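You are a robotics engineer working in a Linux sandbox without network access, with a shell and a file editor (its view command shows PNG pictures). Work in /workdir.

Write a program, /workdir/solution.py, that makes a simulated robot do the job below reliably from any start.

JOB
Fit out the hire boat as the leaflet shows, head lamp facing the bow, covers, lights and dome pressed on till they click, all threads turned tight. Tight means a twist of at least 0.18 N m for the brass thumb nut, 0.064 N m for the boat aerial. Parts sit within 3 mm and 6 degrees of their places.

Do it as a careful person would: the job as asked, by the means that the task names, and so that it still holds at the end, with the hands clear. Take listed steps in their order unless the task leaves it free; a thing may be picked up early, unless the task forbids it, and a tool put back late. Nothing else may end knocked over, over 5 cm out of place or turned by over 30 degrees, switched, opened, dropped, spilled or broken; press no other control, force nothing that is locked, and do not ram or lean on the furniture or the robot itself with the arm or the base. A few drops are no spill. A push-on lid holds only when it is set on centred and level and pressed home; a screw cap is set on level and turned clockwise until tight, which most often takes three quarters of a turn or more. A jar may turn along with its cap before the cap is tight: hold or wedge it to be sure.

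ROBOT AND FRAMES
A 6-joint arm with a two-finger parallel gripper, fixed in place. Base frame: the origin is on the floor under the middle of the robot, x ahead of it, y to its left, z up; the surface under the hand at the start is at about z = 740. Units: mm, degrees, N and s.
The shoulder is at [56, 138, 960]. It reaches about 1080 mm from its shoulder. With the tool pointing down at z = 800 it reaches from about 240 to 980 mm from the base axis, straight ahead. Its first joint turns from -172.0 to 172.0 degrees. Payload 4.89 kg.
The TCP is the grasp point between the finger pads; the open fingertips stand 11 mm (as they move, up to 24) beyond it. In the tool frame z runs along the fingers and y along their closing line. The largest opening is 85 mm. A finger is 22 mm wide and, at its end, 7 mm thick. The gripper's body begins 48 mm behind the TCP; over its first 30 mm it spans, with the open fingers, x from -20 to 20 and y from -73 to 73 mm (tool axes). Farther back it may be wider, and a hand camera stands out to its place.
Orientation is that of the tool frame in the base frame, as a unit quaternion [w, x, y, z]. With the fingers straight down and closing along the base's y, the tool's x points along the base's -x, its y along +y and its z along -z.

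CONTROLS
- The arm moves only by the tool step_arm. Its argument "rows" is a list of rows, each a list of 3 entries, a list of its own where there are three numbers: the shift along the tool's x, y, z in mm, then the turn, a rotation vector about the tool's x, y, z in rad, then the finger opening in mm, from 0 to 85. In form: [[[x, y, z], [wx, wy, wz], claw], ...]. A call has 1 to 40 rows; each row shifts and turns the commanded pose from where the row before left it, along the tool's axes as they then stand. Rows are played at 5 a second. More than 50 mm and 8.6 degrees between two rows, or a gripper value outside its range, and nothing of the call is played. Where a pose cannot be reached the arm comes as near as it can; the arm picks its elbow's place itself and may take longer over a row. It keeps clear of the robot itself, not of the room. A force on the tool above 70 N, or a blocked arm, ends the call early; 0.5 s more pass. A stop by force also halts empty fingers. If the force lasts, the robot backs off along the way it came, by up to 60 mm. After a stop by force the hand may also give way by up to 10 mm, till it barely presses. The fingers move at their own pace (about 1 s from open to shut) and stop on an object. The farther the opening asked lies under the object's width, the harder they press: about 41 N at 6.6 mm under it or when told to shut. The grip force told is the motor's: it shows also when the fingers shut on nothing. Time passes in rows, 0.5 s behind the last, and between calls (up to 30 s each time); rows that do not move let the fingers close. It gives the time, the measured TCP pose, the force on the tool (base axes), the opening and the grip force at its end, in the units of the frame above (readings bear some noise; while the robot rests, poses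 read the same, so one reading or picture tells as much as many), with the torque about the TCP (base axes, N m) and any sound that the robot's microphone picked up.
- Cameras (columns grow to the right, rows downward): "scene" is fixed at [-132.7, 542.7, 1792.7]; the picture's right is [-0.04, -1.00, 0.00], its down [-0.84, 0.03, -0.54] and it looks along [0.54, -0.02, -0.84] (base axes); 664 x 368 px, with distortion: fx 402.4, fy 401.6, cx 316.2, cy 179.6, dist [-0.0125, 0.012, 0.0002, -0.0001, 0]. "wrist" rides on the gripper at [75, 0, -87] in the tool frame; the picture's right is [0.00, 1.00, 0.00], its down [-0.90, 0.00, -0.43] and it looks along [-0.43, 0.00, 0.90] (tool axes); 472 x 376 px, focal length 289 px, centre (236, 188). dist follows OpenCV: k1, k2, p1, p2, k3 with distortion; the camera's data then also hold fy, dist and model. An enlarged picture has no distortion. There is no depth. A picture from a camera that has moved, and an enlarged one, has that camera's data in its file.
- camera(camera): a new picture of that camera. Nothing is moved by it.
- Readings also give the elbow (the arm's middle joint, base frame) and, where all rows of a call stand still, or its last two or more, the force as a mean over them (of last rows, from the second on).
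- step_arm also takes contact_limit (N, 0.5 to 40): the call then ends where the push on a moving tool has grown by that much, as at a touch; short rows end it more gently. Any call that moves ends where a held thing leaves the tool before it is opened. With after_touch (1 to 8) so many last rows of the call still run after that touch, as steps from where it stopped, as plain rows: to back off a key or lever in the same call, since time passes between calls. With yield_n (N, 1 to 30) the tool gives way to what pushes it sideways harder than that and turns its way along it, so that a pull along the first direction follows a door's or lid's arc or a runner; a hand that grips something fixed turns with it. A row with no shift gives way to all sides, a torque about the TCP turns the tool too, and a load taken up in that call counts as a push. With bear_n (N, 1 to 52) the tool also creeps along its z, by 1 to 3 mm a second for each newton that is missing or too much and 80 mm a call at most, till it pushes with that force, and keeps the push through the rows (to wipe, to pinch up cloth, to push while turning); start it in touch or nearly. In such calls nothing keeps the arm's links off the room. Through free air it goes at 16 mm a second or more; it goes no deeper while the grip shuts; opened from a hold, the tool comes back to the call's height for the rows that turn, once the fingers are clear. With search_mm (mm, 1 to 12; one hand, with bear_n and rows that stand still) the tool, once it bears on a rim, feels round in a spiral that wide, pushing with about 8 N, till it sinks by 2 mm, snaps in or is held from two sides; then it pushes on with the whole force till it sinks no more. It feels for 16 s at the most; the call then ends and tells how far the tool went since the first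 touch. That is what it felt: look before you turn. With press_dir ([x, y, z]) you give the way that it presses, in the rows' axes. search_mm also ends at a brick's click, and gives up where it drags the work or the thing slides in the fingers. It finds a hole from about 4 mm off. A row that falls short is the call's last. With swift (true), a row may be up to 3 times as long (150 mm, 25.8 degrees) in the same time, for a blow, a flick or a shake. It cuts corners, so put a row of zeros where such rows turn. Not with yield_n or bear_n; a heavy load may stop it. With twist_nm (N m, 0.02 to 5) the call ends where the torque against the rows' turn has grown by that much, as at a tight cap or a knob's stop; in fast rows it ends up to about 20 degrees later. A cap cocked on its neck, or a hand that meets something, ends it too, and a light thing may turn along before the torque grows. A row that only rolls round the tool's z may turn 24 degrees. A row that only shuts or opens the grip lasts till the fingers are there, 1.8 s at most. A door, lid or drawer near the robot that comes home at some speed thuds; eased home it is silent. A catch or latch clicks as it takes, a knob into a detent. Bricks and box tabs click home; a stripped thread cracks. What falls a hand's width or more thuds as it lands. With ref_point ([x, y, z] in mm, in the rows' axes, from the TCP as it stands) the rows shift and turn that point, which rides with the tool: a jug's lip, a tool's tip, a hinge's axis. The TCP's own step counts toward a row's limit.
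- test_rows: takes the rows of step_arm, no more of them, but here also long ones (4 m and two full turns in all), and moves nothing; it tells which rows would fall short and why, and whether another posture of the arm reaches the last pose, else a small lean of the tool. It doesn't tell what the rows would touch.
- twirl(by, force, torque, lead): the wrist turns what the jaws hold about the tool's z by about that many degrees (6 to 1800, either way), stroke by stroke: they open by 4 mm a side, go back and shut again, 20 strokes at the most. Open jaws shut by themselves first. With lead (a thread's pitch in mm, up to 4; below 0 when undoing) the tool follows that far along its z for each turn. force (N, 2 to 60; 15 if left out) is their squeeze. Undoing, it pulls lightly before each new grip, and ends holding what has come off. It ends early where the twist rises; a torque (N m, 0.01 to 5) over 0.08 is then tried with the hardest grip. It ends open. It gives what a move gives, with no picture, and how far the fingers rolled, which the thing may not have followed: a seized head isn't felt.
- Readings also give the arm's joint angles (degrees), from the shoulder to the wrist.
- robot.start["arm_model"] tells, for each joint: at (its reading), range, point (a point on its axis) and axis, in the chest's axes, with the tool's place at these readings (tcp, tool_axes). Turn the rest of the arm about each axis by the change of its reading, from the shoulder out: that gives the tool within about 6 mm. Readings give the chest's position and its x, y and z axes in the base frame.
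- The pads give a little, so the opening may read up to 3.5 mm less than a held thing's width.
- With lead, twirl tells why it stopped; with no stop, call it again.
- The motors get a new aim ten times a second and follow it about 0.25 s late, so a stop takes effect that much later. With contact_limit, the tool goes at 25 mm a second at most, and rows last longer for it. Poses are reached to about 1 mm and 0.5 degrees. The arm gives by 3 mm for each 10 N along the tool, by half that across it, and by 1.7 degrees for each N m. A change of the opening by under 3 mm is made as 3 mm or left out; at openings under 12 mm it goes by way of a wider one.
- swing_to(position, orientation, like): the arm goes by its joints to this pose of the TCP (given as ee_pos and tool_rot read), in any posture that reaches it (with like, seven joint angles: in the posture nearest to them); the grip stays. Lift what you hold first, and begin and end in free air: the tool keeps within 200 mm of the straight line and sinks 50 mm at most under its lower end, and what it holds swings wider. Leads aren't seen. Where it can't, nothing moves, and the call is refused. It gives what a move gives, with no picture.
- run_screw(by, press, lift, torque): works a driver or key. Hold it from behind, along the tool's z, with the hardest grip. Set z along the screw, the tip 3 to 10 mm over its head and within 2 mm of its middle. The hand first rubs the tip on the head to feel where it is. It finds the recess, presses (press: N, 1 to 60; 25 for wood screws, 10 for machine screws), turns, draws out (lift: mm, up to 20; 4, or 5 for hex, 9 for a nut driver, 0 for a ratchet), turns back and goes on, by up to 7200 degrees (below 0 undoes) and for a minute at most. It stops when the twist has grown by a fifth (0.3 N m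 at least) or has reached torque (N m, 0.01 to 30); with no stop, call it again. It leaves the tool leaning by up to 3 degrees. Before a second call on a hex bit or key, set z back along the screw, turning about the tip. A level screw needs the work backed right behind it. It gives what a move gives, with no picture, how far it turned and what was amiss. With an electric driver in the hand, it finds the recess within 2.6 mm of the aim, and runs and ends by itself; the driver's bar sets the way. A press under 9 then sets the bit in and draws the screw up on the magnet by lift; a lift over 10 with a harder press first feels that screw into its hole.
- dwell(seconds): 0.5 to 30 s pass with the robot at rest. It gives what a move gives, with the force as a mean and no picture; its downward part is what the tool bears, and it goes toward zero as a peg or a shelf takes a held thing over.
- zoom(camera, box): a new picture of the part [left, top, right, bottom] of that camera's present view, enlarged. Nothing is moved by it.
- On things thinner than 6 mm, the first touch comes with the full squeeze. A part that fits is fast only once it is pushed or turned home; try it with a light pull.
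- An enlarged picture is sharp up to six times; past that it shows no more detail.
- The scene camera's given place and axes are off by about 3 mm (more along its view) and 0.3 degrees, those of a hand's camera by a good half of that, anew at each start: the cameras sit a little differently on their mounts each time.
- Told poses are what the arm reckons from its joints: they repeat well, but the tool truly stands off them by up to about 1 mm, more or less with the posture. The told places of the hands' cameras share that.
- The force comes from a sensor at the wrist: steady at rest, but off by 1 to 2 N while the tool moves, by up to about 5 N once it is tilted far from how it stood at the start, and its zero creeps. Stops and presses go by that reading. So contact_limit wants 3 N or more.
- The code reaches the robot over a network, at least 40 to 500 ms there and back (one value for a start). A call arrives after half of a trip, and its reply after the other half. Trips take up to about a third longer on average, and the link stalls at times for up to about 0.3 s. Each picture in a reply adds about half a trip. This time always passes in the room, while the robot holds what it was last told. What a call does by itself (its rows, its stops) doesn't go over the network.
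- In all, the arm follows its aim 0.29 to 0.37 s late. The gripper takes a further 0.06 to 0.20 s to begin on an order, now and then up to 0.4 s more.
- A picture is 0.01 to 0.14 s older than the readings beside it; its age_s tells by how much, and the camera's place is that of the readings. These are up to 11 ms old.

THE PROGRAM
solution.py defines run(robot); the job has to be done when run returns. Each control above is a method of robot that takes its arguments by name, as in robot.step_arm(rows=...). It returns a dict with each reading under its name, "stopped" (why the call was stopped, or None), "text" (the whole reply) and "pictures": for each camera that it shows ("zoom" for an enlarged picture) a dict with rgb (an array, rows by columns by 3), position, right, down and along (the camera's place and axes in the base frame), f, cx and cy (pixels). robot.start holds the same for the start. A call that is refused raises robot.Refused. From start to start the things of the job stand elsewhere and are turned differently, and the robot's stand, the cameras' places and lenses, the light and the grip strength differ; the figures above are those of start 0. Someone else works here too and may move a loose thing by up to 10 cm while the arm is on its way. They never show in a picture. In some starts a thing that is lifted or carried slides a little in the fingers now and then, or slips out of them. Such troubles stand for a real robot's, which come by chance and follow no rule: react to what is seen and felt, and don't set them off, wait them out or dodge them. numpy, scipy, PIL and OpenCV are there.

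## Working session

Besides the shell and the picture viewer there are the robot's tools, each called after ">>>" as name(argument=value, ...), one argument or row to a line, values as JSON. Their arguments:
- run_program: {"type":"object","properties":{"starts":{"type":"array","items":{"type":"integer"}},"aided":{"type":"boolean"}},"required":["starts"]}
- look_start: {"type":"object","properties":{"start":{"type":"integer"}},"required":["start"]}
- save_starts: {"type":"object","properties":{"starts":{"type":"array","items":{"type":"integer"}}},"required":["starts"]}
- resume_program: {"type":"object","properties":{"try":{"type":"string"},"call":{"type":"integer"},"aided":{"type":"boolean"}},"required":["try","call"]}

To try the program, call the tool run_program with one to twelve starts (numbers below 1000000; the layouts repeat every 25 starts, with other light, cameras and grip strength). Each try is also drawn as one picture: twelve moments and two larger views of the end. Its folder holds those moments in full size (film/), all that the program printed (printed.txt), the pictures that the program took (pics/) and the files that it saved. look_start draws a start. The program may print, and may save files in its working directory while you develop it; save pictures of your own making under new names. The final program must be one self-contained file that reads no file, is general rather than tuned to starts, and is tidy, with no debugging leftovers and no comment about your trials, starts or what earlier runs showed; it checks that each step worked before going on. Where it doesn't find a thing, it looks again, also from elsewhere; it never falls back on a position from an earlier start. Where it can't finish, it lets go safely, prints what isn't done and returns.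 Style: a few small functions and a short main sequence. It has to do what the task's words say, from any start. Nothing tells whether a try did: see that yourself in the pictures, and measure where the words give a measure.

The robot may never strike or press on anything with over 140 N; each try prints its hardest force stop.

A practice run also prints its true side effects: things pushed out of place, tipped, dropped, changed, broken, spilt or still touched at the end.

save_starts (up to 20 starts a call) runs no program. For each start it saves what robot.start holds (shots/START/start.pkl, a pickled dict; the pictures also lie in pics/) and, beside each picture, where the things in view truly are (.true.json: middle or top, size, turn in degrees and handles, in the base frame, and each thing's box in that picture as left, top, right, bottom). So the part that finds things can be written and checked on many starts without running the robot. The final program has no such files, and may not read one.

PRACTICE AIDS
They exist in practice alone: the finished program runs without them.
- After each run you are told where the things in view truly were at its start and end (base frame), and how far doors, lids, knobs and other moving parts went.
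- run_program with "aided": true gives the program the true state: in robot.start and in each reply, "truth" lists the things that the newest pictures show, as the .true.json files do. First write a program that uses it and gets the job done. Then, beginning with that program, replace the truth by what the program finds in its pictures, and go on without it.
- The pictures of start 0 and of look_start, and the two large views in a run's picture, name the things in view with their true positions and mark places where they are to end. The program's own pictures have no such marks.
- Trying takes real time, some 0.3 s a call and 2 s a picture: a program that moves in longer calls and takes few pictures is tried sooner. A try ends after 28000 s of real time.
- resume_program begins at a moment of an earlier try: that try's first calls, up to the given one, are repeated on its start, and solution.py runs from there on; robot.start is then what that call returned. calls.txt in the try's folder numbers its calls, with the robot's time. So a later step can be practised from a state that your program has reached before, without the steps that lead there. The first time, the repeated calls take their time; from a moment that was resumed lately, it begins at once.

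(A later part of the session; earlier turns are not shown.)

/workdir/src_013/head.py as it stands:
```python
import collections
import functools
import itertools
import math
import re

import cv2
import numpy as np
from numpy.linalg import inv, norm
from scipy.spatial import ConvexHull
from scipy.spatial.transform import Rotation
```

```bash
cd /workdir; cat src/head.py src/a_geom.py src/b_models.py
```

```text
import collections
import contextlib
import functools
import itertools
import math
import re

import cv2
import numpy as np
from numpy.linalg import inv, norm
from scipy.spatial import ConvexHull
from scipy.spatial.transform import Rotation


# ---------------------------------------------------------------- geometry

FAR = 25.0


def pose(rotation=np.eye(3), position=(0, 0, 0)):
    T = np.eye(4)
    T[:3, :3], T[:3, 3] = rotation, position
    return T


def shift(x, y, z):
    return pose(position=(x, y, z))


def turn(axis, degrees):
    i, j = {"x": (1, 2), "y": (2, 0), "z": (0, 1)}[axis]
    c, s = math.cos(math.radians(degrees)), math.sin(math.radians(degrees))
    T = np.eye(4)
    T[i, i], T[i, j], T[j, i], T[j, j] = c, -s, s, c
    return T


def nudge(d):
    """Pose from a shift in mm and a rotation vector in degrees."""
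    return pose(cv2.Rodrigues(np.radians(np.array(d[3:], float)))[0], d[:3])


def between(A, B):
    """The nudge that leads from pose A to pose B, in A's axes."""
    D = inv(A) @ B
    return np.r_[D[:3, 3], Rotation.from_matrix(D[:3, :3]).as_rotvec(degrees=True)]


def about(point, rotation):
    return shift(*point) @ rotation @ shift(*-np.asarray(point))


def moved(T, points):
    return np.asarray(points, float) @ T[:3, :3].T + T[:3, 3]


def heading(vector):
    return math.degrees(math.atan2(vector[1], vector[0]))


def wrap(degrees):
    return (degrees + 180) % 360 - 180


def rect(x, y, length, width, z):
    return np.array([(x + i * length / 2, y + j * width / 2, z) for i, j in ((1, 1), (-1, 1), (-1, -1), (1, -1))])


def ring(x, y, radius, z, sides=36):
    a = (np.arange(sides) + 0.5) * 2 * np.pi / sides
    return np.c_[x + radius * np.cos(a), y + radius * np.sin(a), np.full(sides, z)]


def box(x, y, length, width, z0, z1):
    return np.r_[rect(x, y, length, width, z0), rect(x, y, length, width, z1)]


def lathe(x, y, *profile, sides=36):
    return np.vstack([ring(x, y, radius, z, sides) for radius, z in profile])


def within(points, low, high):
    return points[((points > low) & (points < high)).all(1)]


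class Solid:
    """The convex hull of some points."""

    def __init__(self, points):
        self.corners = np.asarray(points, float)
        self.hull = ConvexHull(self.corners)
        self.planes = np.unique(self.hull.equations.round(5), axis=0)
        self.low, self.high = self.corners.min(0), self.corners.max(0)
        self.middle = (self.low + self.high) / 2
        self.radius = norm(self.corners - self.middle, axis=1).max()

    def heights(self, points):
        return points @ self.planes[:, :3].T + self.planes[:, 3]

    def edges(self):
        """Rows of both ends and the normals of the two faces that meet there."""
        normals = self.hull.equations[:, :3]
        return [(*self.corners[np.delete(self.hull.simplices[i], k)], normals[i], normals[j])
                for i, neighbours in enumerate(self.hull.neighbors) for k, j in enumerate(neighbours)
                if j > i and normals[i] @ normals[j] < 0.9999]


class Shape:
    """A union of convex solids with flat marks on it, and points along all its edges."""

    def __init__(self, solids, marks=(), spacing=1.5):
        self.solids = [Solid(points) for points in solids]
        self.corners = np.vstack(solids)
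        self.low, self.high = self.corners.min(0), self.corners.max(0)
        self.middle = (self.low + self.high) / 2
        self.radius = norm(self.corners - self.middle, axis=1).max()
        edges = [edge for solid in self.solids for edge in solid.edges()]
        for loop in marks:
            normal = np.cross(loop[1] - loop[0], loop[2] - loop[1])
            edges += [(a, b, normal / norm(normal), normal / norm(normal)) for a, b in zip(loop, np.roll(loop, -1, 0))]
        a, b, left, right = np.array(edges).transpose(1, 0, 2)
        length = norm(b - a, axis=1)
        count = np.maximum(1, np.round(length / spacing)).astype(int)
        edge = np.repeat(np.arange(len(a)), count)
        along = np.concatenate([(np.arange(n) + 0.5) / n for n in count])
        self.points = a[edge] + (b - a)[edge] * along[:, None]
        self.tangents, self.left, self.right = ((b - a) / length[:, None])[edge], left[edge], right[edge]
        bend = (self.left * self.right).sum(1)
        self.sharp = (bend < 0.6) | (bend > 0.99999)
        self.sparse = self.points[np.unique(np.round(self.points / 3), axis=0, return_index=True)[1]]

    def skin(self, count):
        """Points spread evenly over the outer surface, their normals, and the area that each stands for."""
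        faces = np.vstack([solid.corners[solid.hull.simplices] for solid in self.solids])
        normals = np.vstack([solid.hull.equations[:, :3] for solid in self.solids])
        area = norm(np.cross(faces[:, 1] - faces[:, 0], faces[:, 2] - faces[:, 0]), axis=1)
        face = np.searchsorted(np.cumsum(area), (np.arange(count) + 0.5) / count * area.sum())
        a, b = (np.arange(1, count + 1) * ratio % 1 for ratio in (0.754878, 0.56984))
        a, b = np.where(a + b > 1, (1 - a, 1 - b), (a, b))
        points = np.einsum("kn,nkj->nj", [1 - a - b, a, b], faces[face])
        outer = np.all([solid.heights(points).max(1) > -0.1 for solid in self.solids], 0)
        return points[outer], normals[face][outer], area.sum() / 2 / count

    def blocks(self, points, eye, margin=0.0):
        """Which of the points are hidden from the eye by this shape, grown by the margin."""
        hidden = np.zeros(len(points), bool)
        rays = points - eye
        rays = rays / norm(rays, axis=1)[:, None]
        for solid in self.solids:
            sight = solid.middle - eye
            near = np.flatnonzero(~hidden & (sight @ sight - (rays @ sight) ** 2 < (solid.radius + abs(margin)) ** 2))
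            if len(near):
                heights = solid.heights(points[near]) - margin
                rate = solid.heights(eye) - margin - heights + 1e-9
                cross = -heights / rate
                hidden[near] = np.where(rate < 0, cross, 0).max(1) < np.where(rate > 0, cross, 1).min(1)
        return hidden

    def distance(self, points):
        """How near the nearest of the points comes (FAR at the most, below 0 inside)."""
        points, nearest = within(points, self.low - FAR, self.high + FAR), FAR
        for solid in self.solids if len(points) else ():
            near = within(points, solid.low - FAR, solid.high + FAR)
            if len(near):
                nearest = min(nearest, solid.heights(near).max(1).min())
        return nearest

    def edges_seen(self, eye):
        """Points and tangents of the outline, creases and marks as seen from the eye."""
        rays = eye - self.points
        left, right = (rays * self.left).sum(1) > 0, (rays * self.right).sum(1) > 0
        chosen = np.flatnonzero((left != right) | (left & self.sharp))
        if len(self.solids) > 1:
            chosen = chosen[~self.blocks(self.points[chosen], eye, -0.2)]
        return self.points[chosen], self.tangents[chosen]


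def bottom(shape, T):
    return moved(T, shape.corners)[:, 2].min()


def gap(a, A, b, B):
    """The clearance between shape a at pose A and shape b at pose B."""
    if norm(moved(A, a.middle) - moved(B, b.middle)) > a.radius + b.radius + FAR:
        return FAR
    D = inv(B) @ A
    return min(b.distance(moved(D, a.sparse)), a.distance(moved(inv(D), b.sparse)))
# ---------------------------------------------------------------- the kit

BENCH, DECK = 740.0, 85.0
PORT = [(-225, 105), (125, 105), (159.5, 96.1), (190.2, 75.8), (212.3, 47.2), (225, 15.8)]
OUTLINE = np.array([(x, side * y, 0) for x, y in PORT for side in (1, -1)])


def peg(x, y, radius, z0, z1, chamfer):
    return lathe(x, y, (radius, z0), (radius, z1 - chamfer), (radius - chamfer, z1), sides=24)


def prism(outline, z0, z1):
    return np.r_[outline + (0, 0, z0), outline + (0, 0, z1)]


FITTINGS = [*(peg(x, 0, 3, -1, 90, 1.2) for x in (55, -115)),
            *(peg(-178, y, 19.1, -1, 8, 1.5) for y in (-68, 68)),
            *(peg(90, y, 4.6, -1, 11, 1.3) for y in (-72, 72)),
            np.r_[box(178, 0, 11.8, 11.8, -1, 10.2), rect(178, 0, 8.8, 8.8, 11.7)],
            peg(-207, 0, 3, -1, 14, 1.2)]
HULL_TOP = Shape([prism(OUTLINE, -0.3, 0), *FITTINGS],
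                 [*(rect(-30, y, 128.4, 48.4, 0) for y in (-69, 69)),
                  *(rect(x, 0, 71.2, 37.2, 0) for x in (8, -68)),
                  rect(-147, 0, 37.2, 27.2, 0), rect(83, 0, 27.2, 37.2, 0),
                  *(ring(90, y, 16, 0) for y in (-72, 72))], spacing=2.5)
HULL = Shape([prism(OUTLINE, -20, 0), prism(OUTLINE * 1.03, -40, -12), prism(OUTLINE * (1, 0.95, 1), -DECK, -30),
              box(-230, 0, 30, 180, -DECK, -35), *FITTINGS], spacing=4)
LEAN = shift(0, 0, 5) @ turn("x", 60)
LEAFLET = Shape([np.r_[moved(LEAN, rect(0, 153, 426, 306, 0)), rect(0, 100, 426, 204, 0)]], spacing=4)


# Bounds of log(red / green), log(blue / green) and log(brightness).
COLOURS = {"wood": ((0.12, -0.44, 0), (0.3, -0.18, 9)), "olive": ((-0.2, -0.48, 0), (0.05, -0.17, 9)),
           "light": ((-0.09, -0.19, 4.55), (0.15, 0.14, 9)), "dark": ((-0.09, -0.18, 0), (0.16, 0.12, 5.1)),
           "metal": ((-0.09, -0.19, 0), (0.16, 0.14, 9)), "brass": ((0.06, -3, 0), (0.46, -0.47, 9)),
           "yellow": ((0.06, -4, 0), (0.48, -0.7, 9)), "orange": ((0.42, -3, 0), (1, -0.38, 9)),
           "red": ((0.5, -0.38, 0), (3, 0.2, 9)), "purple": ((0.14, 0.08, 0), (0.9, 2, 9)),
           "blue": ((-2, 0.14, 0), (0.04, 2, 9)), "green": ((-3, -2, 0), (-0.22, 0, 9)), "gilt": ((0, -0.6, 0), (0.22, -0.18, 9)), "any": ((-9, -9, 0), (9, 9, 9))}


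TOPPLED = [turn("y", 90), turn("x", 90), turn("x", 180), turn("y", -90), turn("x", -90)]


class Kind:
    """A sort of thing: its shape (z up and x forward when mounted), colours, symmetry and grips.

    inlays are further colours, each with the region that has it. period is the turn about z after
    which the thing looks the same, 0 for a round one. holds are the places to grip it,
    best first. bulk is the room that the thing takes, where that isn't its shape.
    """

    def __init__(self, name, shape, colour, inlays=(), period=180, holds=(), rest=np.eye(4), bulk=None):
        self.name, self.shape, self.colour, self.period, self.holds, self.rest = name, shape, colour, period, holds, rest
        self.bulk = bulk or shape
        self.skin, self.normals, self.patch = shape.skin(500)
        self.paint = np.full(len(self.skin), colour, object)
        for inlay, region in inlays:
            self.paint[Solid(region).heights(self.skin).max(1) < 0] = inlay

    def resting(self, rotation):
        """The pose in which it lies flat on z = 0, turned about so, with its middle over the origin."""
        planes = Solid(moved(rotation, self.shape.corners - self.shape.middle)).planes
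        *normal, depth = min(planes[planes[:, 2] < -0.5], key=lambda plane: plane[3] / plane[2])
        flat = pose(Rotation.align_vectors([(0, 0, -1)], [normal])[0].as_matrix()) @ rotation
        return shift(0, 0, -depth) @ flat @ shift(*-self.shape.middle)

    def steady(self, rotation):
        length, width, height = np.ptp(moved(rotation, self.shape.corners), axis=0)
        return height < 2.7 * min(length, width)

    def landings(self):
        """The poses in which it may come to rest after a fall."""
        rotations = TOPPLED[:3:2] if self.period == 0 else TOPPLED[:3] if self.period == 180 else TOPPLED
        return [self.resting(rotation) for rotation in [np.eye(4), *filter(self.steady, rotations)]]


def hold(x, y, z, width, bearing=0):
    """A frame at that point whose y is the fingers' closing line, at that bearing from the part's y, and the width there."""
    return shift(x, y, z) @ turn("z", bearing), width


def end_holds(y, height):
    """Holds from foot to top near a side, for a part that lies on the other side."""
    return [(shift(0, side * y, height / 2) @ turn("x", 90), height) for side in (1, -1)]


def block(length, width, height, chamfer):
    return np.r_[rect(0, 0, length - 2 * chamfer, width - 2 * chamfer, 0), box(0, 0, length, width, chamfer, height)]


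def side_light(colour):
    body = lathe(0, 0, (11.65, 0), (11.45, 19.4), (10.4, 24.5), (7.35, 28), (4, 29), sides=24)
    return Kind(colour + " light", Shape([body], [ring(0, 0, 4.65, 0)[::-1]]), colour,
                [("dark", box(0, 0, 30, 30, -1, 5.5))], 0, [hold(0, 0, 16, 23)], turn("y", 90))


BOAT = Kind("hull", HULL_TOP, "olive", period=360, bulk=HULL)
CARD = Kind("leaflet", Shape([moved(LEAN, box(0, 153, 426, 306, -1, 0)), box(0, 105, 426, 198, 0, 1)],
                             [moved(LEAN, rect(0, 153, 412, 294, 0))], 4), "light", period=360)
PACK = Kind("power pack", Shape([block(69.7, 35.8, 46, 2)], [rect(0, 0, 50.4, 26.4, 46)]),
            "blue", [("light", box(0, 0, 50.4, 26.4, 45, 47))], 180,
            [*(hold(x, 0, 37, 36) for x in (0, -18, 18)), hold(0, 0, 37, 70, 90), hold(0, 0, 23, 70, 90), hold(0, 0, 23, 36), *end_holds(9, 46)])
CONTROLLER = Kind("speed controller", Shape([block(26, 36, 33.6, 2), box(0, 0, 23.7, 32, 33, 40.3)]), "purple", (), 180,
                  [*(hold(0, 0, z, *across) for z in (32, 20) for across in ((36, 0), (26, 90))), *end_holds(5, 40.3)])
RECEIVER = Kind("radio receiver", Shape([block(35.7, 25.8, 40, 2)], [rect(0, 0, 26, 18.7, 40)]),
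                "orange", [("dark", box(0, 0, 26, 18.7, 39, 41))], 180,
                [*(hold(0, 0, z, *across) for z in (33, 20) for across in ((26, 0), (36, 90))), *end_holds(4, 40)])
MOTOR = Kind("drive motor", Shape([lathe(0, 0, (13, 0), (14.05, 1), (14.05, 39.7)), lathe(0, 0, (14.05, 15.8), (14.05, 31.8)),
                                   lathe(0, 0, (13.4, 39.7), (13.3, 44.5)), lathe(0, 0, (3.6, 44), (3.6, 47.7), sides=24)]),
             "metal", [("any", box(0, 0, 30, 30, -1, 1)), ("gilt", box(0, 0, 30, 30, 15.6, 32)), ("dark", box(0, 0, 30, 30, 39.7, 45))],
             0, [hold(0, 0, z, 28) for z in (42, 26)])
COVER = Kind("motor cover", Shape([lathe(0, 0, (22.9, 0), (22.9, 37.5)), lathe(0, 0, (22.4, 37.5), (19, 39), (10, 40))], [ring(0, 0, 19.5, 0)[::-1]]),
             "metal", [("light", box(0, 0, 50, 50, 37.6, 41))], 0, [hold(0, 0, z, 46) for z in (26, 16)])
COWL = Kind("cowl", Shape([np.r_[box(5, 0, 300, 54, 0, 9), rect(-5.5, 0, 279, 54, 32)], peg(-126, 0, 4.6, 31, 42, 1.3)],
                          [ring(x, 0, 4.1, 32) for x in (85, -85)], 2), "dark", (), 360, [hold(x, 0, 19, 54) for x in (-10, -25, 10)])
HANDLE = Kind("handle", Shape([box(0, 0, 196, 23.8, 32, 42), *(lathe(x, 0, (10.7, 0), (10.7, 33), sides=24) for x in (-85, 85))],
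                              [rect(0, 0, 100, 23.8, 42), *(ring(x, 0, 4.4, 42) for x in (-85, 85))]),
              "dark", [("metal", box(x, 0, 50, 30, -1, 43)) for x in (-75, 75)], 180,
              [*(hold(x, 0, 37, 24) for x in (-10, -25, 15)), *(hold(x, 0, 10.5, 21.4, 90) for x in (-85, 85)),
               *((shift(0, 0, 37) @ turn("x", 90), 10),)])
NUT = Kind("thumb nut", Shape([lathe(0, 0, (14.4, 4.6), (14.4, 17)), lathe(0, 0, (8, 0), (8, 5))],
                              [ring(0, 0, 3.25, 17), ring(0, 0, 3.6, 0)[::-1]]),
           "brass", (), 0, [hold(0, 0, z, 29.3) for z in (16, 9)])
AERIAL = Kind("aerial", Shape([lathe(0, 0, (12.1, 0), (11.9, 16), (9.2, 20.7), sides=24),
                               lathe(0, 0, (9.2, 20), (8.9, 69), (3.6, 82), sides=24),
                               lathe(0, 0, (3.6, 80), (3.2, 147), sides=12),
                               lathe(0, 0, (3.2, 146), (4.4, 150), (4.4, 153), (2.4, 155), sides=12)]),
              "dark", [("any", box(0, 0, 30, 30, -1, 20.5))], 0, [hold(0, 0, 112, 8), hold(0, 0, 45, 18)])
HOPPER = Kind("hopper", Shape([np.r_[rect(0, 0, 122, 44, 0), rect(0, 0, 129.4, 49.4, 55)]], [rect(0, 0, 124.4, 44.4, 55)]),
              "yellow", (), 180, [*(hold(0, y, 47, 2.9) for y in (-23, 23)), hold(0, 0, 47, 49.4),
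                                  *(hold(x, 0, 47, 2.9, 90) for x in (-63, 63)), *end_holds(20, 55)],
              bulk=Shape([*(np.r_[rect(0, 20.8 * n, 122, 2.5, 0), rect(0, 23.5 * n, 129.4, 2.5, 55)] for n in (-1, 1)),
                          *(np.r_[rect(59.8 * n, 0, 2.5, 44, 0), rect(63.5 * n, 0, 2.5, 49.4, 55)] for n in (-1, 1)),
                          box(0, 0, 122, 44, 0, 2.5)]))
LENSES = [moved(shift(0, y, 17.5) @ turn("y", 90), lathe(0, 0, (8.9, 14), (8.9, 15.7), sides=24)) for y in (-10, 10)]
LAMP = Kind("head lamp", Shape([box(0, 0, 29.5, 41.7, 0, 29.8), *LENSES], [rect(0, 0, 12.9, 12.9, 0)[::-1]]), "light",
            [("any", box(15, 0, 3, 38, 8, 27)), *(("brass", box(15.7, y, 1, 12, 11.5, 23.5)) for y in (-10, 10)),
             ("metal", box(0, 0, 13, 13, -1, 1))], 360, [hold(0, 0, 21, 42), hold(0, 0, 13, 42), hold(0, 0, 17, 31, 90), *end_holds(8, 30)])
GREEN, RED = side_light("green"), side_light("red")
DOME = Kind("dome", Shape([lathe(0, 0, (18.05, 0), (18.05, 15), (16, 19), (11, 21.6), (4, 22.3))], [ring(0, 0, 4.7, 0)[::-1]]),
            "light", (), 0, [hold(0, 0, z, 36) for z in (15, 8)])

# The leaflet's steps: the part, its seat on the hull, how far above the seat it first engages,
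# how far above it it may come to bear before it is fixed, and how it is fixed.
Step = collections.namedtuple("Step", "kind seat entry slack click twist", defaults=(3, False, 0))
STEPS = [Step(PACK, (8, 0, -22), 22), Step(PACK, (-68, 0, -22), 22),
         Step(CONTROLLER, (83, 0, -16), 16), Step(RECEIVER, (-147, 0, -16), 16),
         Step(MOTOR, (-178, 68, -16), 24), Step(MOTOR, (-178, -68, -16), 24),
         Step(COVER, (-178, 68, 0), 32, 4.5, click=True), Step(COVER, (-178, -68, 0), 32, 4.5, click=True),
         Step(COWL, (-30, 0, 0), 90), Step(HANDLE, (-30, 0, 32.5), 58),
         Step(NUT, (55, 0, 74.5), 16, 7.5, twist=0.18), Step(NUT, (-115, 0, 74.5), 16, 7.5, twist=0.18),
         Step(AERIAL, (-207, 0, 0), 14, 7.5, twist=0.064),
         Step(HOPPER, (-30, 69, -25), 25), Step(HOPPER, (-30, -69, -25), 25),
         Step(LAMP, (178, 0, 0), 12, 4.5, click=True),
         Step(GREEN, (90, -72, 0), 11, 9, click=True), Step(RED, (90, 72, 0), 11, 9, click=True),
         Step(DOME, (-156, 0, 32.5), 10, 9, click=True)]
```

```bash
cd /workdir; cat src/c_hand.py src/d_see.py
```

```text
# ---------------------------------------------------------------- the robot's body

DOWN = turn("y", 180)
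CAMERA = shift(75.1, 0, -87.9) @ turn("y", -25.47) @ turn("z", 90)
JOINT_RANGE = np.array([(-107, 150), (-90, 108), (10, 145), (-62, 268), (-165, 165), (-173, 173)])
FOREARM = Shape([lathe(0, 7, (76, -76), (76, 76), (60, 392), sides=10),
                 moved(shift(0, 0, 392) @ turn("x", -90), lathe(0, 0, (58, -75), (58, 190), sides=10))], spacing=10)
WRIST = Shape([moved(turn("y", 90), lathe(0, 0, (54, -68), (54, 150), sides=10))], spacing=10)


def fingertip(opening):
    """How far the fingertips stand beyond the TCP."""
    return math.sqrt(57.5 ** 2 - (opening / 2 - 5.5) ** 2) - 33


@functools.lru_cache(None)
def hand(opening):
    """The gripper and its camera in the tool frame, at an opening in whole mm."""
    tip, gap = fingertip(opening), opening / 2
    elbow = 64 + 0.13 * opening
    finger = np.r_[rect(0, gap + 3.7, 22, 7.4, tip), box(0, gap + 7.5, 22, 15, tip - 38, tip - 11)]
    links = np.r_[rect(0, gap + 9, 24, 18, tip - 38), box(0, gap + 16, 40, 32, tip - 60, tip - 47),
                  box(0, elbow / 2 + 5, 40, elbow - 10, -100, -70)]
    return Shape([finger, finger * (1, -1, 1), links, links * (1, -1, 1), box(0, 0, 40, 84, -105, -48),
                  lathe(0, 0, (40, -300), (40, -100), (28, -75), sides=10), box(-42, 0, 26, 32, -125, -78),
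                  np.r_[moved(CAMERA, box(0, 0, 30, 28, -28, -6)), box(38, 0, 2, 20, -122, -108)]], spacing=5)


def arm_frames(q):
    """Poses of forearm, wrist and tool at the joint angles."""
    forearm = shift(60, 0, 960) @ turn("z", q[0]) @ turn("y", q[1]) @ shift(0, 0, 425) @ turn("y", q[2])
    wrist = forearm @ shift(0, 134, 392) @ turn("y", -q[3])
    return forearm, wrist, wrist @ shift(100, 0, 0) @ turn("x", 90 - q[4]) @ DOWN @ shift(0, 0, 242) @ turn("z", q[5])


def joints_for(tool, slack=0):
    """Elbow-up joint angles for a tool pose, or None where it is out of reach."""
    centre = tool[:3, 3] - 242 * tool[:3, 2] - (60, 0, 960)
    if norm(centre[:2]) < 200:
        return None
    base = heading(centre) - math.degrees(math.asin(134 / norm(centre[:2])))
    (x, _, z), axis = moved(turn("z", -base), [centre, tool[:3, 2]])
    pitch = math.atan2(-axis[0], -axis[2])
    x, z = x - 100 * math.cos(pitch), z + 100 * math.sin(pitch)
    cosine = (x * x + z * z - 425 ** 2 - 392 ** 2) / (2 * 425 * 392)
    if abs(cosine) > 1:
        return None
    elbow = math.acos(cosine)
    shoulder = math.atan2(x, z) - math.atan2(392 * math.sin(elbow), 425 + 392 * cosine)
    q = np.r_[base, np.degrees([shoulder, elbow, shoulder + elbow - pitch, math.acos(np.clip(axis[1], -1, 1))]), 0]
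    q[5] = heading(arm_frames(q)[2][:3, :3].T @ tool[:3, 0])
    return q if np.all((q > JOINT_RANGE[:, 0] - slack) & (q < JOINT_RANGE[:, 1] + slack)) else None
# ---------------------------------------------------------------- pictures

HALO = np.array([step for step in itertools.product((-0.5, 0, 0.5), repeat=3) if any(step)])


class View:
    """One picture, the camera's pose, and the bodies on the robot that may hide things in it."""

    def __init__(self, picture, correction=np.eye(4), screens=()):
        axes = np.array([picture[k] for k in ("right", "down", "along")]).T
        self.told = pose(Rotation.from_matrix(axes).as_matrix(), picture["position"])
        self.tool, self.camera = self.told @ inv(CAMERA), self.told @ correction
        self.eye = self.camera[:3, 3]
        self.focal, self.centre = picture["f"], np.array([picture["cx"], picture["cy"]]) - 0.5
        self.rgb = np.asarray(picture["rgb"], np.float32)
        self.size = np.array(self.rgb.shape[1::-1])
        self.smooth = cv2.GaussianBlur(np.sqrt(self.rgb + 10) * 20, (0, 0), 0.9)
        self.screens, self.margin, self.colours = [(shape, self.tool @ T) for shape, T in screens], 0.7, {}

    def tints(self):
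        """Each pixel's values as COLOURS bounds them, with the cast taken out by the bench's wood."""
        red, green, blue = np.log(cv2.GaussianBlur(self.rgb, (0, 0), 0.6) + 8).transpose(2, 0, 1)
        tints = np.dstack([red - green, blue - green, np.maximum(np.maximum(red, green), blue)])
        wood = within(tints[::4, ::4].reshape(-1, 3), (0.09, -0.48, 4.3), (0.35, -0.16, 9))
        if len(wood) > 500:
            tints[..., :2] -= np.median(wood[:, :2], 0) - np.float32((0.2, -0.3))
        return tints

    def colour(self, name):
        """For each pixel, how well it has that colour (0 to 1)."""
        if name not in self.colours:
            low, high = np.float32(COLOURS[name])
            margin = np.minimum(self.tints - low, high - self.tints) / np.float32((0.06, 0.08, 0.4))
            self.colours[name] = np.clip(margin.min(2) + 0.5, 0, 1)
        return self.colours[name]

    def lines(self):
        """For eight directions, how clear an edge runs that way at each pixel (0 to 1)."""
        dx, dy = (cv2.Sobel(self.smooth, cv2.CV_32F, *order, scale=0.25) for order in ((1, 0), (0, 1)))
        xx, yy, xy = (dx * dx).sum(2), (dy * dy).sum(2), (dx * dy).sum(2)
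        return [np.clip(((yy - xx) * math.cos(a) - 2 * xy * math.sin(a)) / (xx + yy + 200), 0, 1) ** 2
                for a in np.arange(8) * math.pi / 4]

    def index(self, pixels):
        """Row and column of the picture's nearest pixel, for each of them."""
        return tuple(np.clip(pixels[..., k] + 0.5, 0, self.size[k] - 1).astype(int) for k in (1, 0))

    def project(self, points):
        local = (np.asarray(points, float) - self.eye) @ self.camera[:3, :3]
        return local[..., :2] / np.maximum(local[..., 2:], 1) * self.focal + self.centre

    def on_plane(self, pixels, z):
        pixels = np.asarray(pixels, float)
        rays = np.concatenate([(pixels - self.centre) / self.focal, np.ones_like(pixels[..., :1])], -1) @ self.camera[:3, :3].T
        return self.eye + rays * (z - self.eye[2]) / np.minimum(rays[..., 2:], -1e-3)

    def shows(self, points, others):
        """Which of the points lie in the picture with nothing known in front of them."""
        pixels = self.project(points)
        seen = ((pixels > 3) & (pixels < self.size - 4)).all(1)
        for shape, T in [*self.screens, *others]:
            if seen.any():
                back = inv(T)
                seen[seen] = ~shape.blocks(moved(back, points[seen]), moved(back, self.eye), self.margin)
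        return seen

    def edges(self, shape, T, others, most=500):
        """The shape's visible edge points, their pixels, the normals there and the mm per pixel."""
        points, tangents = shape.edges_seen(moved(inv(T), self.eye))
        seen = np.flatnonzero(self.shows(moved(T, points), others))
        seen = seen[::len(seen) // most + 1]
        points, tangents = points[seen], tangents[seen]
        pixels = self.project(moved(T, points))
        along = self.project(moved(T, points + 0.1 * tangents)) - pixels
        normals = along[:, ::-1] * (-1, 1) / (norm(along, axis=1)[:, None] + 1e-9)
        return points, pixels, normals, (moved(T, points) - self.eye) @ self.camera[:3, 2] / self.focal

    def steps(self, pixels, normals, reach):
        """Offsets along the normals, and how clear a step in colour lies at each (0 to 1)."""
        offsets = np.arange(-math.ceil(reach) - 1.5, math.ceil(reach) + 1.6, 0.5)
        grid = (pixels[:, None] + normals[:, None] * offsets[:, None]).astype(np.float32)
        profile = cv2.remap(self.smooth, grid[..., 0], grid[..., 1], cv2.INTER_CUBIC, borderMode=cv2.BORDER_REPLICATE)
        slope = ((profile[:, 4:] - profile[:, :-4]) ** 2).sum(2)
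        peaks = slope[:, 1:-1] * ((slope[:, 1:-1] >= slope[:, 2:]) & (slope[:, 1:-1] > slope[:, :-2]))
        return offsets[3:-3], peaks / (peaks + 120)


def fit(shape, views, place, spread, reaches, others=()):
    """The parameters x with which place(x, view) lays the shape's edges on the pictures' edges.

    spread gives each parameter's uncertainty beforehand, reaches the search widths in mm.
    """
    x, prior = np.zeros(len(spread)), np.diag(1 / np.square(spread))
    for reach in reaches:
        found = []
        for view in views:
            points, pixels, normals, scale = view.edges(shape, place(x, view), others)
            if len(points) >= 8:
                slopes = [((view.project(moved(place(x + d, view), points)) - pixels) * normals).sum(1) / 0.01
                          for d in np.eye(len(x)) * 0.01]
                span = np.clip(reach / np.median(scale), 2.5, 45)
                found.append((np.array(slopes).T, span, *view.steps(pixels, normals, span)))
        step = np.zeros(len(x))
        for share in (0.55, 0.4, 0.3, 0.22) if found else ():
            stiffness, pull = prior.copy(), -prior @ x
            for slopes, span, offsets, strength in found:
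                width = max(span * share, 0.7)
                votes = strength * np.exp(-0.5 * ((offsets - (slopes @ step)[:, None]) / width) ** 2)
                weight = min(1, 80 / len(votes)) / width ** 2 / (votes.sum(1) + 0.3)
                stiffness += slopes.T @ (slopes * (weight * votes.sum(1))[:, None])
                pull += slopes.T @ (weight * (votes @ offsets))
            step = np.linalg.solve(stiffness, pull)
        x += step
    return x


def borne(shape, T, view, others=(), most=500):
    """For each of the shape's visible edge points, how well the picture bears it out (0 to 1)."""
    _, pixels, normals, scale = view.edges(shape, T, others, most)
    if len(pixels) < 8:
        return np.zeros(1)
    offsets, strength = view.steps(pixels, normals, max(1.2, 0.6 / np.median(scale)) + 0.5)
    return (strength * (abs(offsets) <= np.maximum(1.2, 0.6 / scale)[:, None])).max(1)


def support(shape, T, view, others=()):
    return borne(shape, T, view, others).mean()


def spill(kind, T, view):
    """How much of the thing's main colour lies in a band just outside its outline (0 to 1)."""
    covered = np.zeros(view.size[::-1], np.uint8)
    for solid in kind.bulk.solids:
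        cv2.fillConvexPoly(covered, cv2.convexHull(view.project(moved(T, solid.corners)).round().astype(np.int32)), 1)
    width = max(2, round(max(1.5, kind.shape.radius / 40) * view.focal / norm(moved(T, kind.shape.middle) - view.eye)))
    near, far = (cv2.dilate(covered, np.ones((2 * n + 1,) * 2)) for n in (width // 2, 2 * width))
    return cv2.mean(view.colour(kind.colour), far - near)[0]


def tinted(kind, T, view, others):
    """For each skin point, how squarely it faces the camera, whether it shows, and how well its colour agrees."""
    points = moved(T, kind.skin)
    rays, pixels = view.eye - points, view.index(view.project(points))
    facing = np.maximum((rays * (kind.normals @ T[:3, :3].T)).sum(1) / norm(rays, axis=1), 0)
    return facing, view.shows(points, others), sum(view.colour(name)[pixels] * (kind.paint == name) for name in set(kind.paint))


def likeness(kind, T, views, others=()):
    """How well the pictures show such a thing at that pose (0 to 1), and the best share of it in view."""
    total = weights = best = 0
    for view in views:
        facing, shown, agreement = tinted(kind, T, view, others)
        share = facing ** 2 @ shown / (facing @ facing)
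        if share > 0.15:
            colours = np.average(agreement, weights=facing ** 2 * shown)
            total += share ** 2 * support(kind.shape, T, view, others) * colours * (1 - spill(kind, T, view))
            weights, best = weights + share ** 2, max(best, share)
    return total / max(weights, 0.3), best


def evidence(kind, T, views, others):
    """How much more of the edges and colours speaks for that pose than against it."""
    total = 0
    for view in views:
        facing, shown, agreement = tinted(kind, T, view, others)
        total += (borne(kind.shape, T, view, others, 5000) - 0.4).sum()
        total += (facing * shown * (kind.paint != "any")) @ (agreement - 0.5) * kind.patch / 10
    return total


def uncovered(view, z, others):
    """The pixels in which nothing known hides the plane at height z."""
    pixels = np.stack(np.meshgrid(*(np.arange(1.5, n, 4) for n in view.size)), -1)
    seen = view.shows(view.on_plane(pixels.reshape(-1, 2), z), others).reshape(pixels.shape[:2])
    return cv2.resize(seen.astype(np.float32), view.size, interpolation=cv2.INTER_NEAREST)


def hint(kind, T, spots, view, free, lines):
    """For the thing at pose T moved to each of the spots, how well edges, colours and surround agree."""
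    def sample(points):
        pixels = view.project(spots[:, None] + points)
        return pixels, view.index(pixels), free[view.index(pixels)] * ((pixels > 0) & (pixels < view.size)).all(2)

    def mean(values, seen):
        return (values * seen).mean(1) / (0.7 * seen.mean(1) + 0.3)
    rim, tangents = kind.shape.edges_seen(moved(inv(T), (0, 0, 5000)))
    pixels, index, seen = sample(moved(T, rim[::len(rim) // 40 + 1]))
    way = tangents[::len(rim) // 40 + 1] @ T[:3, :3].T @ view.camera[:3, :3]
    way = way[:, :2] - (pixels - view.centre) / view.focal * way[:, 2:]
    edges = mean(lines[(np.round(np.arctan2(way[..., 1], way[..., 0]) * 8 / np.pi).astype(int) % 8, *index)], seen)
    upper = np.flatnonzero((kind.paint != "any") & ((kind.normals @ T[2, :3] > 0.3) | (kind.paint == kind.colour)))
    upper = upper[::len(upper) // 30 + 1]
    _, index, seen = sample(moved(T, kind.skin[upper]))
    colours = mean(sum(view.colour(name)[index] * (kind.paint[upper] == name) for name in set(kind.paint)), seen)
    halo = moved(T, kind.shape.middle + (kind.shape.high - kind.shape.low + 20) * HALO)
    _, index, seen = sample(halo[abs(halo[:, 2] - moved(T, kind.shape.middle)[2]) < 1])
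    return edges * colours * np.minimum(3 - 3 * mean(view.colour(kind.colour)[index], seen), 1)


def guesses(kind, rest, view, area, size, free, count):
    """Poses in the area (a frame on the plane it rests on) that colours and edges hint at, best first."""
    width, length = sorted(np.ptp(moved(rest, kind.shape.corners)[:, :2], axis=0))
    step = max(2.5, length / 40)
    spots = moved(area, np.stack(np.meshgrid(*(np.arange(-n / 2, n / 2, step) for n in size), [0]), -1).reshape(-1, 3))
    pixel = (view.on_plane(view.centre, area[2, 3]) - view.eye) @ view.camera[:3, 2] / view.focal
    nearby = cv2.blur(view.colour(kind.colour) * free, (max(3, round(width / pixel)),) * 2)
    pixels = view.project(spots + moved(rest, kind.skin[kind.paint == kind.colour].mean(0)))
    spots = spots[((pixels > 0) & (pixels < view.size)).all(1) & (nearby[view.index(pixels)] > 0.14)]
    if not len(spots):
        return []
    lines = np.array([cv2.dilate(line, np.ones((max(2, round(step / pixel)),) * 2)) for line in view.lines])
    yaws = np.arange(0, max(kind.period if rest[2, 2] > 0.9 else 360, 1), math.degrees(2.4 * step / length))
    scores = np.array([hint(kind, turn("z", yaw) @ rest, spots, view, free, lines) for yaw in yaws])
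    best, found = scores.max(0), []
    while len(found) < count and best.max() > 0.06:
        k = best.argmax()
        found.append(shift(*spots[k]) @ turn("z", yaws[scores[:, k].argmax()]) @ rest)
        best[norm(spots - spots[k], axis=1) < max(15, 0.5 * width)] = 0
    return found


def settle(kind, T, views, others=(), reaches=(8, 5, 3)):
    """The pose, slid and turned on the plane that the thing rests on, that fits the pictures best."""
    centre = moved(T, kind.shape.middle)
    round_ = kind.period == 0 and abs(T[2, 2]) > 0.9

    def place(x, _=None):
        return shift(x[0], x[1], 0) @ about(centre, turn("z", 0 if round_ else x[2])) @ T
    return place(fit(kind.shape, views, place, (20, 20, 30), reaches, others))


def match(kind, T, views, others, bias=0):
    """The likeness and pose of the thing settled near T, or turned end for end where that is better by the bias."""
    centre, reach = moved(T, kind.shape.middle), max(5, kind.shape.radius / 10)
    ways = (0, 180) if kind.period == 360 or abs(T[2, 2]) < 0.9 else (0,)
    poses = [settle(kind, about(centre, turn("z", way)) @ T, views, others, reach * np.array((1.3, 1, 0.7, 0.4)))
             for way in ways]
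    return max(((likeness(kind, T, views, others)[0] - bias * k, T) for k, T in enumerate(poses)), key=lambda match: match[0])


def lie_of(kind, views, area, others):
    """The pose in which a fallen thing lies near the middle of the area, told from close pictures of it."""
    def best(poses):
        reaches = max(5, kind.shape.radius / 10) * np.array((1.2, 0.7, 0.4))
        return max((settle(kind, T, views, others, reaches) for T in poses), key=lambda T: evidence(kind, T, views, others), default=None)
    found = []
    for view in views:
        free = uncovered(view, area[2, 3] + 2, others)
        for rest in kind.landings():
            found += [T for T in guesses(kind, rest, view, area, (kind.shape.radius + 60,) * 2, free, 1)
                      if not any(abs(between(T, other)).max() < 6 for other in found)]
    if not found:
        return None
    first = best(found)
    middle = shift(*moved(first, kind.shape.middle)[:2], area[2, 3])
    bearing = heading(first[:2, np.argmax(norm(first[:2, :3], axis=0))])
    return best([first, *(middle @ turn("z", bearing + way) @ rest for rest in kind.landings()
                          for way in ((0,) if kind.period == 0 and abs(rest[2, 2]) > 0.9 else (0, 90, 180, 270)))])
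```

```bash
cd /workdir; cat src/e_arm.py src/f_world.py
```

```text
# ---------------------------------------------------------------- moving

class Trouble(Exception):
    """A step did not work out; it may be tried again."""


class Arm:
    """The robot's calls, with its latest readings."""

    def __init__(self, robot):
        self.robot, self.opening, self.correction, self.clicked = robot, 85, np.eye(4), False
        self.held = self.hold = self.in_hand = None
        self.note(robot.start)
        self.lens = robot.camera(camera="wrist")["pictures"]["wrist"]

    def note(self, reply):
        """Take in a reply's readings; returns why the call was stopped, or None."""
        self.tool = pose(Rotation.from_quat(reply["tool_rot"], scalar_first=True).as_matrix(), reply["ee_pos"])
        self.joints, self.width, self.moving = np.delete(reply["joint angles"], 2), reply["gripper_width"], True
        self.clicked |= bool(re.search("heard:.*(snap|click)", reply.get("text", "")))
        if self.held and ("left the tool" in (reply.get("stopped") or "") or self.width < 0.45 * self.hold.width):
            self.held.last_seen, self.held = np.r_[self.tool[:2, 3], BENCH + 10], None
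            raise Trouble("it slipped out of the fingers")
        return reply.get("stopped")

    def load(self):
        return [(self.held.shape, self.in_hand)] if self.held else []

    def follow(self, poses, pace=48, **options):
        """Go through the poses, by pace mm a row at the most; returns why the arm was stopped, or None."""
        rows, last = [], self.tool
        for target in poses:
            d = between(last, target)
            count = max(1, math.ceil(max(norm(d[:3]) / pace, norm(d[3:]) / 8.4)))
            for k in range(count):
                step = between(nudge(d * k / count), nudge(d * (k + 1) / count))
                rows.append([step[:3].tolist(), np.radians(step[3:]).tolist(), float(self.opening)])
            last = target
        stops = (self.note(self.robot.step_arm(rows=rows[k:k + 40], **options)) for k in range(0, len(rows), 40))
        return next(filter(None, stops), None)

    def grip(self, opening):
        self.opening = float(np.clip(opening, 0, 85))
        self.follow([self.tool] * 2)

    def bear(self, force, **options):
        """Push straight down with that force."""
        self.follow([self.tool] * 5, bear_n=force, press_dir=(-self.tool[2, :3]).tolist(), **options)

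    def rest(self):
        if self.moving:
            self.note(self.robot.dwell(seconds=0.5))
        self.moving = False

    def look(self, at=None, size=0):
        """A wrist picture, enlarged around a ball of that radius at that point if one is given."""
        self.rest()
        screens = [(hand(round(self.width)), np.eye(4))]
        if at is not None:
            lens = self.lens
            full = np.array(np.shape(lens["rgb"])[1::-1])
            local = moved(inv(self.tool @ CAMERA @ self.correction), at)
            half = full / 2 * np.clip(size * lens["f"] / max(local[2], 1) / (full.min() / 2), 1 / 6, 1)
            if half[0] < 0.4 * full[0]:
                centre = np.clip(local[:2] / local[2] * lens["f"] + (lens["cx"], lens["cy"]), half, full - half)
                reply = self.robot.zoom(camera="wrist", box=np.r_[centre - half, centre + half].round().astype(int).tolist())
                return View(reply["pictures"]["zoom"], self.correction, screens)
        return View(self.robot.camera(camera="wrist")["pictures"]["wrist"], self.correction, screens)


def clearance(world, q, opening, load=(), ignore=()):
    """How far arm, hand and load stay from the bench and all known things at the joint angles."""
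    forearm, wrist, tool = arm_frames(q)
    bodies = [(hand(round(opening)), tool), (WRIST, wrist), (FOREARM, forearm)]
    nearest = min((bottom(*body) - BENCH) * weight for body, weight in zip(bodies, (2, 1, 1)))
    bodies += [(shape, tool @ T) for shape, T in load]
    return min([nearest, FAR] + [gap(*body, *thing) for body in bodies for thing in world.bodies(ignore)])


def joint_path(stops):
    """Joint angles from stop to stop, each a row's length or less from the one before."""
    path = []
    for a, b in zip(stops, stops[1:]):
        tools = [arm_frames(a + (b - a) * s)[2] for s in np.linspace(0, 1, 9)]
        steps = [between(A, B) for A, B in zip(tools, tools[1:])]
        count = math.ceil(8 * max(max(norm(d[:3]) / 45, norm(d[3:]) / 8) for d in steps) - 0.01)
        path += [a + (b - a) * (k + 1) / count for k in range(count)]
    return path


def ascent(q, bodies, height):
    """Joint angles from q straight up till the bodies on the tool are above the height, drawn in as reach needs."""
    tool, stops = arm_frames(q)[2], [q]
    rise = height - min(bottom(shape, tool @ T) for shape, T in bodies)
    inward = np.array([60, 0]) - tool[:2, 3]
    for z in np.linspace(0, rise, math.ceil(max(rise, 0) / 43) + 1)[1:]:
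        options = (joints_for(shift(*inward * share, z) @ tool, 3) for share in np.arange(0, 0.5, 0.02))
        stops += itertools.islice((option for option in options if option is not None), 1)
    return stops


def route(arm, world, goal):
    """Joint angles of a free way to the goal that passes over the things on the bench, or None."""
    start, load = arm.joints, arm.load()
    bodies = [(hand(round(arm.width)), np.eye(4)), *load]
    ends = min(clearance(world, q, arm.width, load) for q in (start, goal))
    near = norm(arm_frames(goal)[2][:3, 3] - arm.tool[:3, 3]) < 70
    for needed, height in itertools.product((12, 4), (0,) * bool(near) + (185, 260, 340)):
        path = joint_path(ascent(start, bodies, BENCH + height) + ascent(goal, bodies, BENCH + height)[::-1])
        checks = path + [(a + b) / 2 for a, b in zip([start] + path, path)]
        if all(clearance(world, q, arm.width, load) > min(needed, ends - 2) for q in checks):
            return path
    return None


def travel(arm, world, tool):
    goal = joints_for(tool, 2)
    path = None if goal is None else route(arm, world, goal)
    if path is None:
        raise Trouble("no free way")
    if arm.follow([arm_frames(q)[2] for q in path], pace=25 if arm.held else 48) or abs(between(arm.tool, tool)).max() > 5:
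        raise Trouble("stopped on the way")


def go_look(arm, world, target, distance, lean=0, side=None):
    """Bring the camera to see the target from about that distance, lean from the vertical and bearing."""
    costs, tools = [], []
    for tilt, bearing, scale in itertools.product((0, 12, 24, 36, 48), range(0, 360, 15), (1, 0.8)):
        camera = shift(*target) @ turn("z", bearing) @ turn("x", 180 + tilt) @ shift(0, 0, -distance * scale) @ turn("x", -8)
        tool, off = camera @ inv(CAMERA), 0 if side is None else abs(wrap(bearing - side))
        q = joints_for(tool)
        if q is not None and off < 50 and tool[2, 3] > target[2] + 90:
            costs.append(abs(tilt - lean) + off / 3 + 0.06 * abs(q - arm.joints).max() + 60 * (1 - scale))
            tools.append(tool)
    eyes = np.reshape([(tool @ CAMERA)[:3, 3] for tool in tools], (-1, 3))
    hidden = np.any([shape.blocks(moved(inv(T), eyes), moved(inv(T), target)) for shape, T in world.bodies()], 0)
    for k in np.argsort(costs + 100 * hidden):
        q = joints_for(tools[k])
        if clearance(world, q, arm.width, arm.load()) > 20 and route(arm, world, q):
            return travel(arm, world, tools[k])
    raise Trouble("no place to look from")
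# ---------------------------------------------------------------- finding things

STAND = Shape([lathe(60, 0, (120, 700), (120, 1000), sides=12)], spacing=12)
WALL = Shape([box(0, 30, 1600, 60, 0, 700)], spacing=30)


class Thing:
    """A part: loose at a pose (None while that isn't known), or mounted at a seat in the hull's frame.

    It is vouched for when a close look found it just where a glance had missed it.
    """

    def __init__(self, kind):
        self.kind, self.shape = kind, kind.bulk
        self.pose = self.seat = self.last_seen = None
        self.vouched, self.failed_grips = False, []

    def lose(self):
        if self.pose is not None:
            self.pose, self.last_seen = None, moved(self.pose, self.shape.middle)


class World:
    """Where everything on the bench is believed to be."""

    def __init__(self):
        self.hull = self.card = self.area = None
        self.things, self.ground, self.vain_searches = [Thing(step.kind) for step in STEPS], [], 0

    def loose(self):
        return [thing for thing in self.things if thing.pose is not None]

    def missing(self):
        return [thing for thing in self.things if thing.pose is None and thing.seat is None]

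    def has_room(self, kind, T):
        return all(gap(kind.shape, T, *body) > -4 for body in self.bodies())

    def bodies(self, ignore=()):
        bodies = [(STAND, np.eye(4))]
        if self.hull is not None and BOAT not in ignore:
            bodies.append((HULL, self.hull))
        if self.card is not None and CARD not in ignore:
            behind = moved(inv(self.area) @ self.card, (0, 215, 0))[1]
            bodies += [(LEAFLET, self.card), (WALL, self.area @ shift(0, behind, 0))]
        return bodies + [(thing.shape, thing.pose if thing.seat is None else self.hull @ thing.seat) for thing in self.things
                         if thing not in ignore and (thing.pose is not None or thing.seat is not None)]


def level(T, z):
    return shift(*T[:2, 3], z) @ turn("z", heading(T[:, 0]))


def best_match(kind, views, area, size, others, least):
    """The pose of a large thing that one of the pictures shows clearly, or None."""
    matches = [match(kind, T, [view], others) for view in views
               for T in guesses(kind, np.eye(4), view, area, size, uncovered(view, area[2, 3] + 1, others), 4)]
    return max([(least, None), *matches], key=lambda match: match[0])[1]


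def overviews(arm):
    """Pictures of the whole bench: from the scene camera, then from both with the arm swung about at its height."""
    start = arm.joints
    for swing in (0, -30, 30, -60, 60):
        arm.follow([arm_frames(q)[2] for q in joint_path([arm.joints, start + (swing, 0, 0, 0, 0, 0)])])
        yield [arm.look(), View(arm.robot.camera(camera="scene")["pictures"]["scene"])]


def find_boat(arm, world):
    """Find the hull and the leaflet; the bench's frame has x along the hull and y away from the robot."""
    for views in overviews(arm):
        if world.hull is None:
            world.hull = best_match(BOAT, views[::-1], shift(0, 0, BENCH + DECK), (2200, 2200), (), 0.45)
        if world.hull is not None:
            world.area = level(world.hull, BENCH) @ turn("z", 180 * (world.hull[:2, 1] @ world.hull[:2, 3] < 0))
            world.card = best_match(CARD, views, world.area, (1400, 900), world.bodies(), 0.33)
        if world.card is not None:
            return
    raise Trouble("the hull or the leaflet can't be seen")


def calibrate(arm, world):
    """Learn how the hand's camera sits, from the hull seen under three rolls of the wrist."""
    above = shift(*world.hull[:3, 3] + (0, 0, 185)) @ turn("z", heading(world.hull[:, 3])) @ DOWN
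    q, views = joints_for(above), []
    if q is None:
        raise Trouble("the hull is out of reach")
    for q[5] in (-120, 0, 120):
        travel(arm, world, arm_frames(q)[2])
        views.append(arm.look())
    hull = settle(BOAT, world.hull, views, (), (25, 15, 10))
    x = fit(HULL_TOP, views, lambda x, view: view.camera @ inv(nudge(x[6:])) @ inv(view.camera) @ hull @ nudge(x[:6]),
            (10, 10, 1, 0.2, 0.2, 3, 2, 2, 2, 0.3, 0.3, 0.3), (8, 5, 3, 2))
    world.hull, arm.correction = hull @ nudge(x[:6]), nudge(x[6:])


def candidates(world, views, things, fallen):
    """Kinds and poses of what may be the things in the pictures, the likeliest first."""
    others, matches = world.bodies(), []
    planes = [(world.area, (1440, 800))] + [(level(world.hull, BENCH + DECK), (450, 210))] * fallen
    for view, (area, size) in itertools.product(views, planes if things else ()):
        free = uncovered(view, area[2, 3] + 2, others)
        for kind, count in collections.Counter(thing.kind for thing in things).items():
            for rest in kind.landings() if fallen else [kind.resting(kind.rest)]:
                for T in guesses(kind, rest, view, area, size, free, count + 2):
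                    score, T = match(kind, T, [view], others)
                    if score > 0.22:
                        matches.append((*(match(kind, T, views, others) if len(views) > 1 else (score, T)), kind))
    return [(kind, T) for _, T, kind in sorted(matches, key=lambda match: -match[0])]


def spot(world, views):
    """Give poses to those of the missing things that the pictures show at rest as they were laid out."""
    missing = world.missing()
    for kind, T in candidates(world, views, missing, False):
        thing = next((thing for thing in world.missing() if thing.kind is kind), None)
        if thing and world.has_room(kind, T) and likeness(kind, T, views, world.bodies())[0] > 0.33:
            thing.pose = T
            world.ground.append(moved(T, kind.shape.corners)[:, :2])
    if 0 < len(world.missing()) < len(missing):
        spot(world, views)


def review(world, view):
    """Give up the poses of the things that the picture should show and doesn't."""
    for thing in world.loose():
        score, share = likeness(thing.kind, thing.pose, [view], world.bodies([thing]))
        if share > 0.6 and score < 0.17 and not thing.vouched:
            thing.lose()


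def look_at(arm, world, target, distance, lean=0, side=None, size=None):
    """A picture of that place, or none where the camera can't get to see it."""
    try:
        go_look(arm, world, target, distance, lean, side)
    except Trouble:
        return []
    return [arm.look(target, size) if size else arm.look()]


def survey(arm, world):
    places = ((0, 190), (400, 130), (400, -130), (0, -190), (-400, -130), (-400, 130))
    views = [view for u, v in places for view in look_at(arm, world, moved(world.area, (u, v, 10)), 480)]
    world.card = settle(CARD, world.card, views, world.bodies([CARD]), (25, 15, 8, 4))
    spot(world, views)


def examine(arm, world, thing, guess):
    """Tell from close pictures all round whether and how a missing thing lies at about that pose."""
    kind, radius, middle = thing.kind, thing.shape.radius, moved(guess, thing.shape.middle)
    views = [view for side in (0, 90, 180, 270)
             for view in look_at(arm, world, middle, max(260, 2.4 * radius), 44, side, 1.2 * radius + 25)]
    T = lie_of(kind, views, shift(*middle[:2], bottom(kind.shape, guess)), world.bodies())
    if T is not None and world.has_room(kind, T) and likeness(kind, T, views, world.bodies())[0] > 0.25:
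        thing.vouched = thing.last_seen is not None and norm(moved(T, thing.shape.middle) - thing.last_seen) < 4
        thing.pose = T
        world.ground.append(moved(T, thing.shape.middle)[:2])


def search(arm, world, kinds):
    """Look for things that have just gone missing and for those of the kinds: near at first, then everywhere."""
    def wanted():
        return [thing for thing in world.missing() if thing.last_seen is not None or thing.kind in kinds]
    places = [(thing.last_seen, distance, lean) for distance, lean in ((400, 0), (320, 30))
              for thing in wanted() if thing.last_seen is not None]
    slope = (24, 135 * world.vain_searches) if world.vain_searches else ()
    places += [(moved(world.area, (u, v, 10)), 400, *slope) for v, sign in ((-190, 1), (190, -1), (0, 1))
               for u in np.linspace(-520, 520, 5) * sign]
    examined = collections.defaultdict(list)
    for view in (view for place in places if wanted() for view in look_at(arm, world, *place)):
        review(world, view)
        for kind, T in candidates(world, [view], wanted(), True):
            thing, middle = next((thing for thing in wanted() if thing.kind is kind), None), moved(T, kind.shape.middle)
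            if thing and world.has_room(kind, T) and all(norm(middle - other) > 15 for other in examined[kind]):
                examined[kind].append(middle)
                examine(arm, world, thing, T)
    world.vain_searches += bool(wanted())
    for thing in world.missing():
        thing.last_seen = None
```

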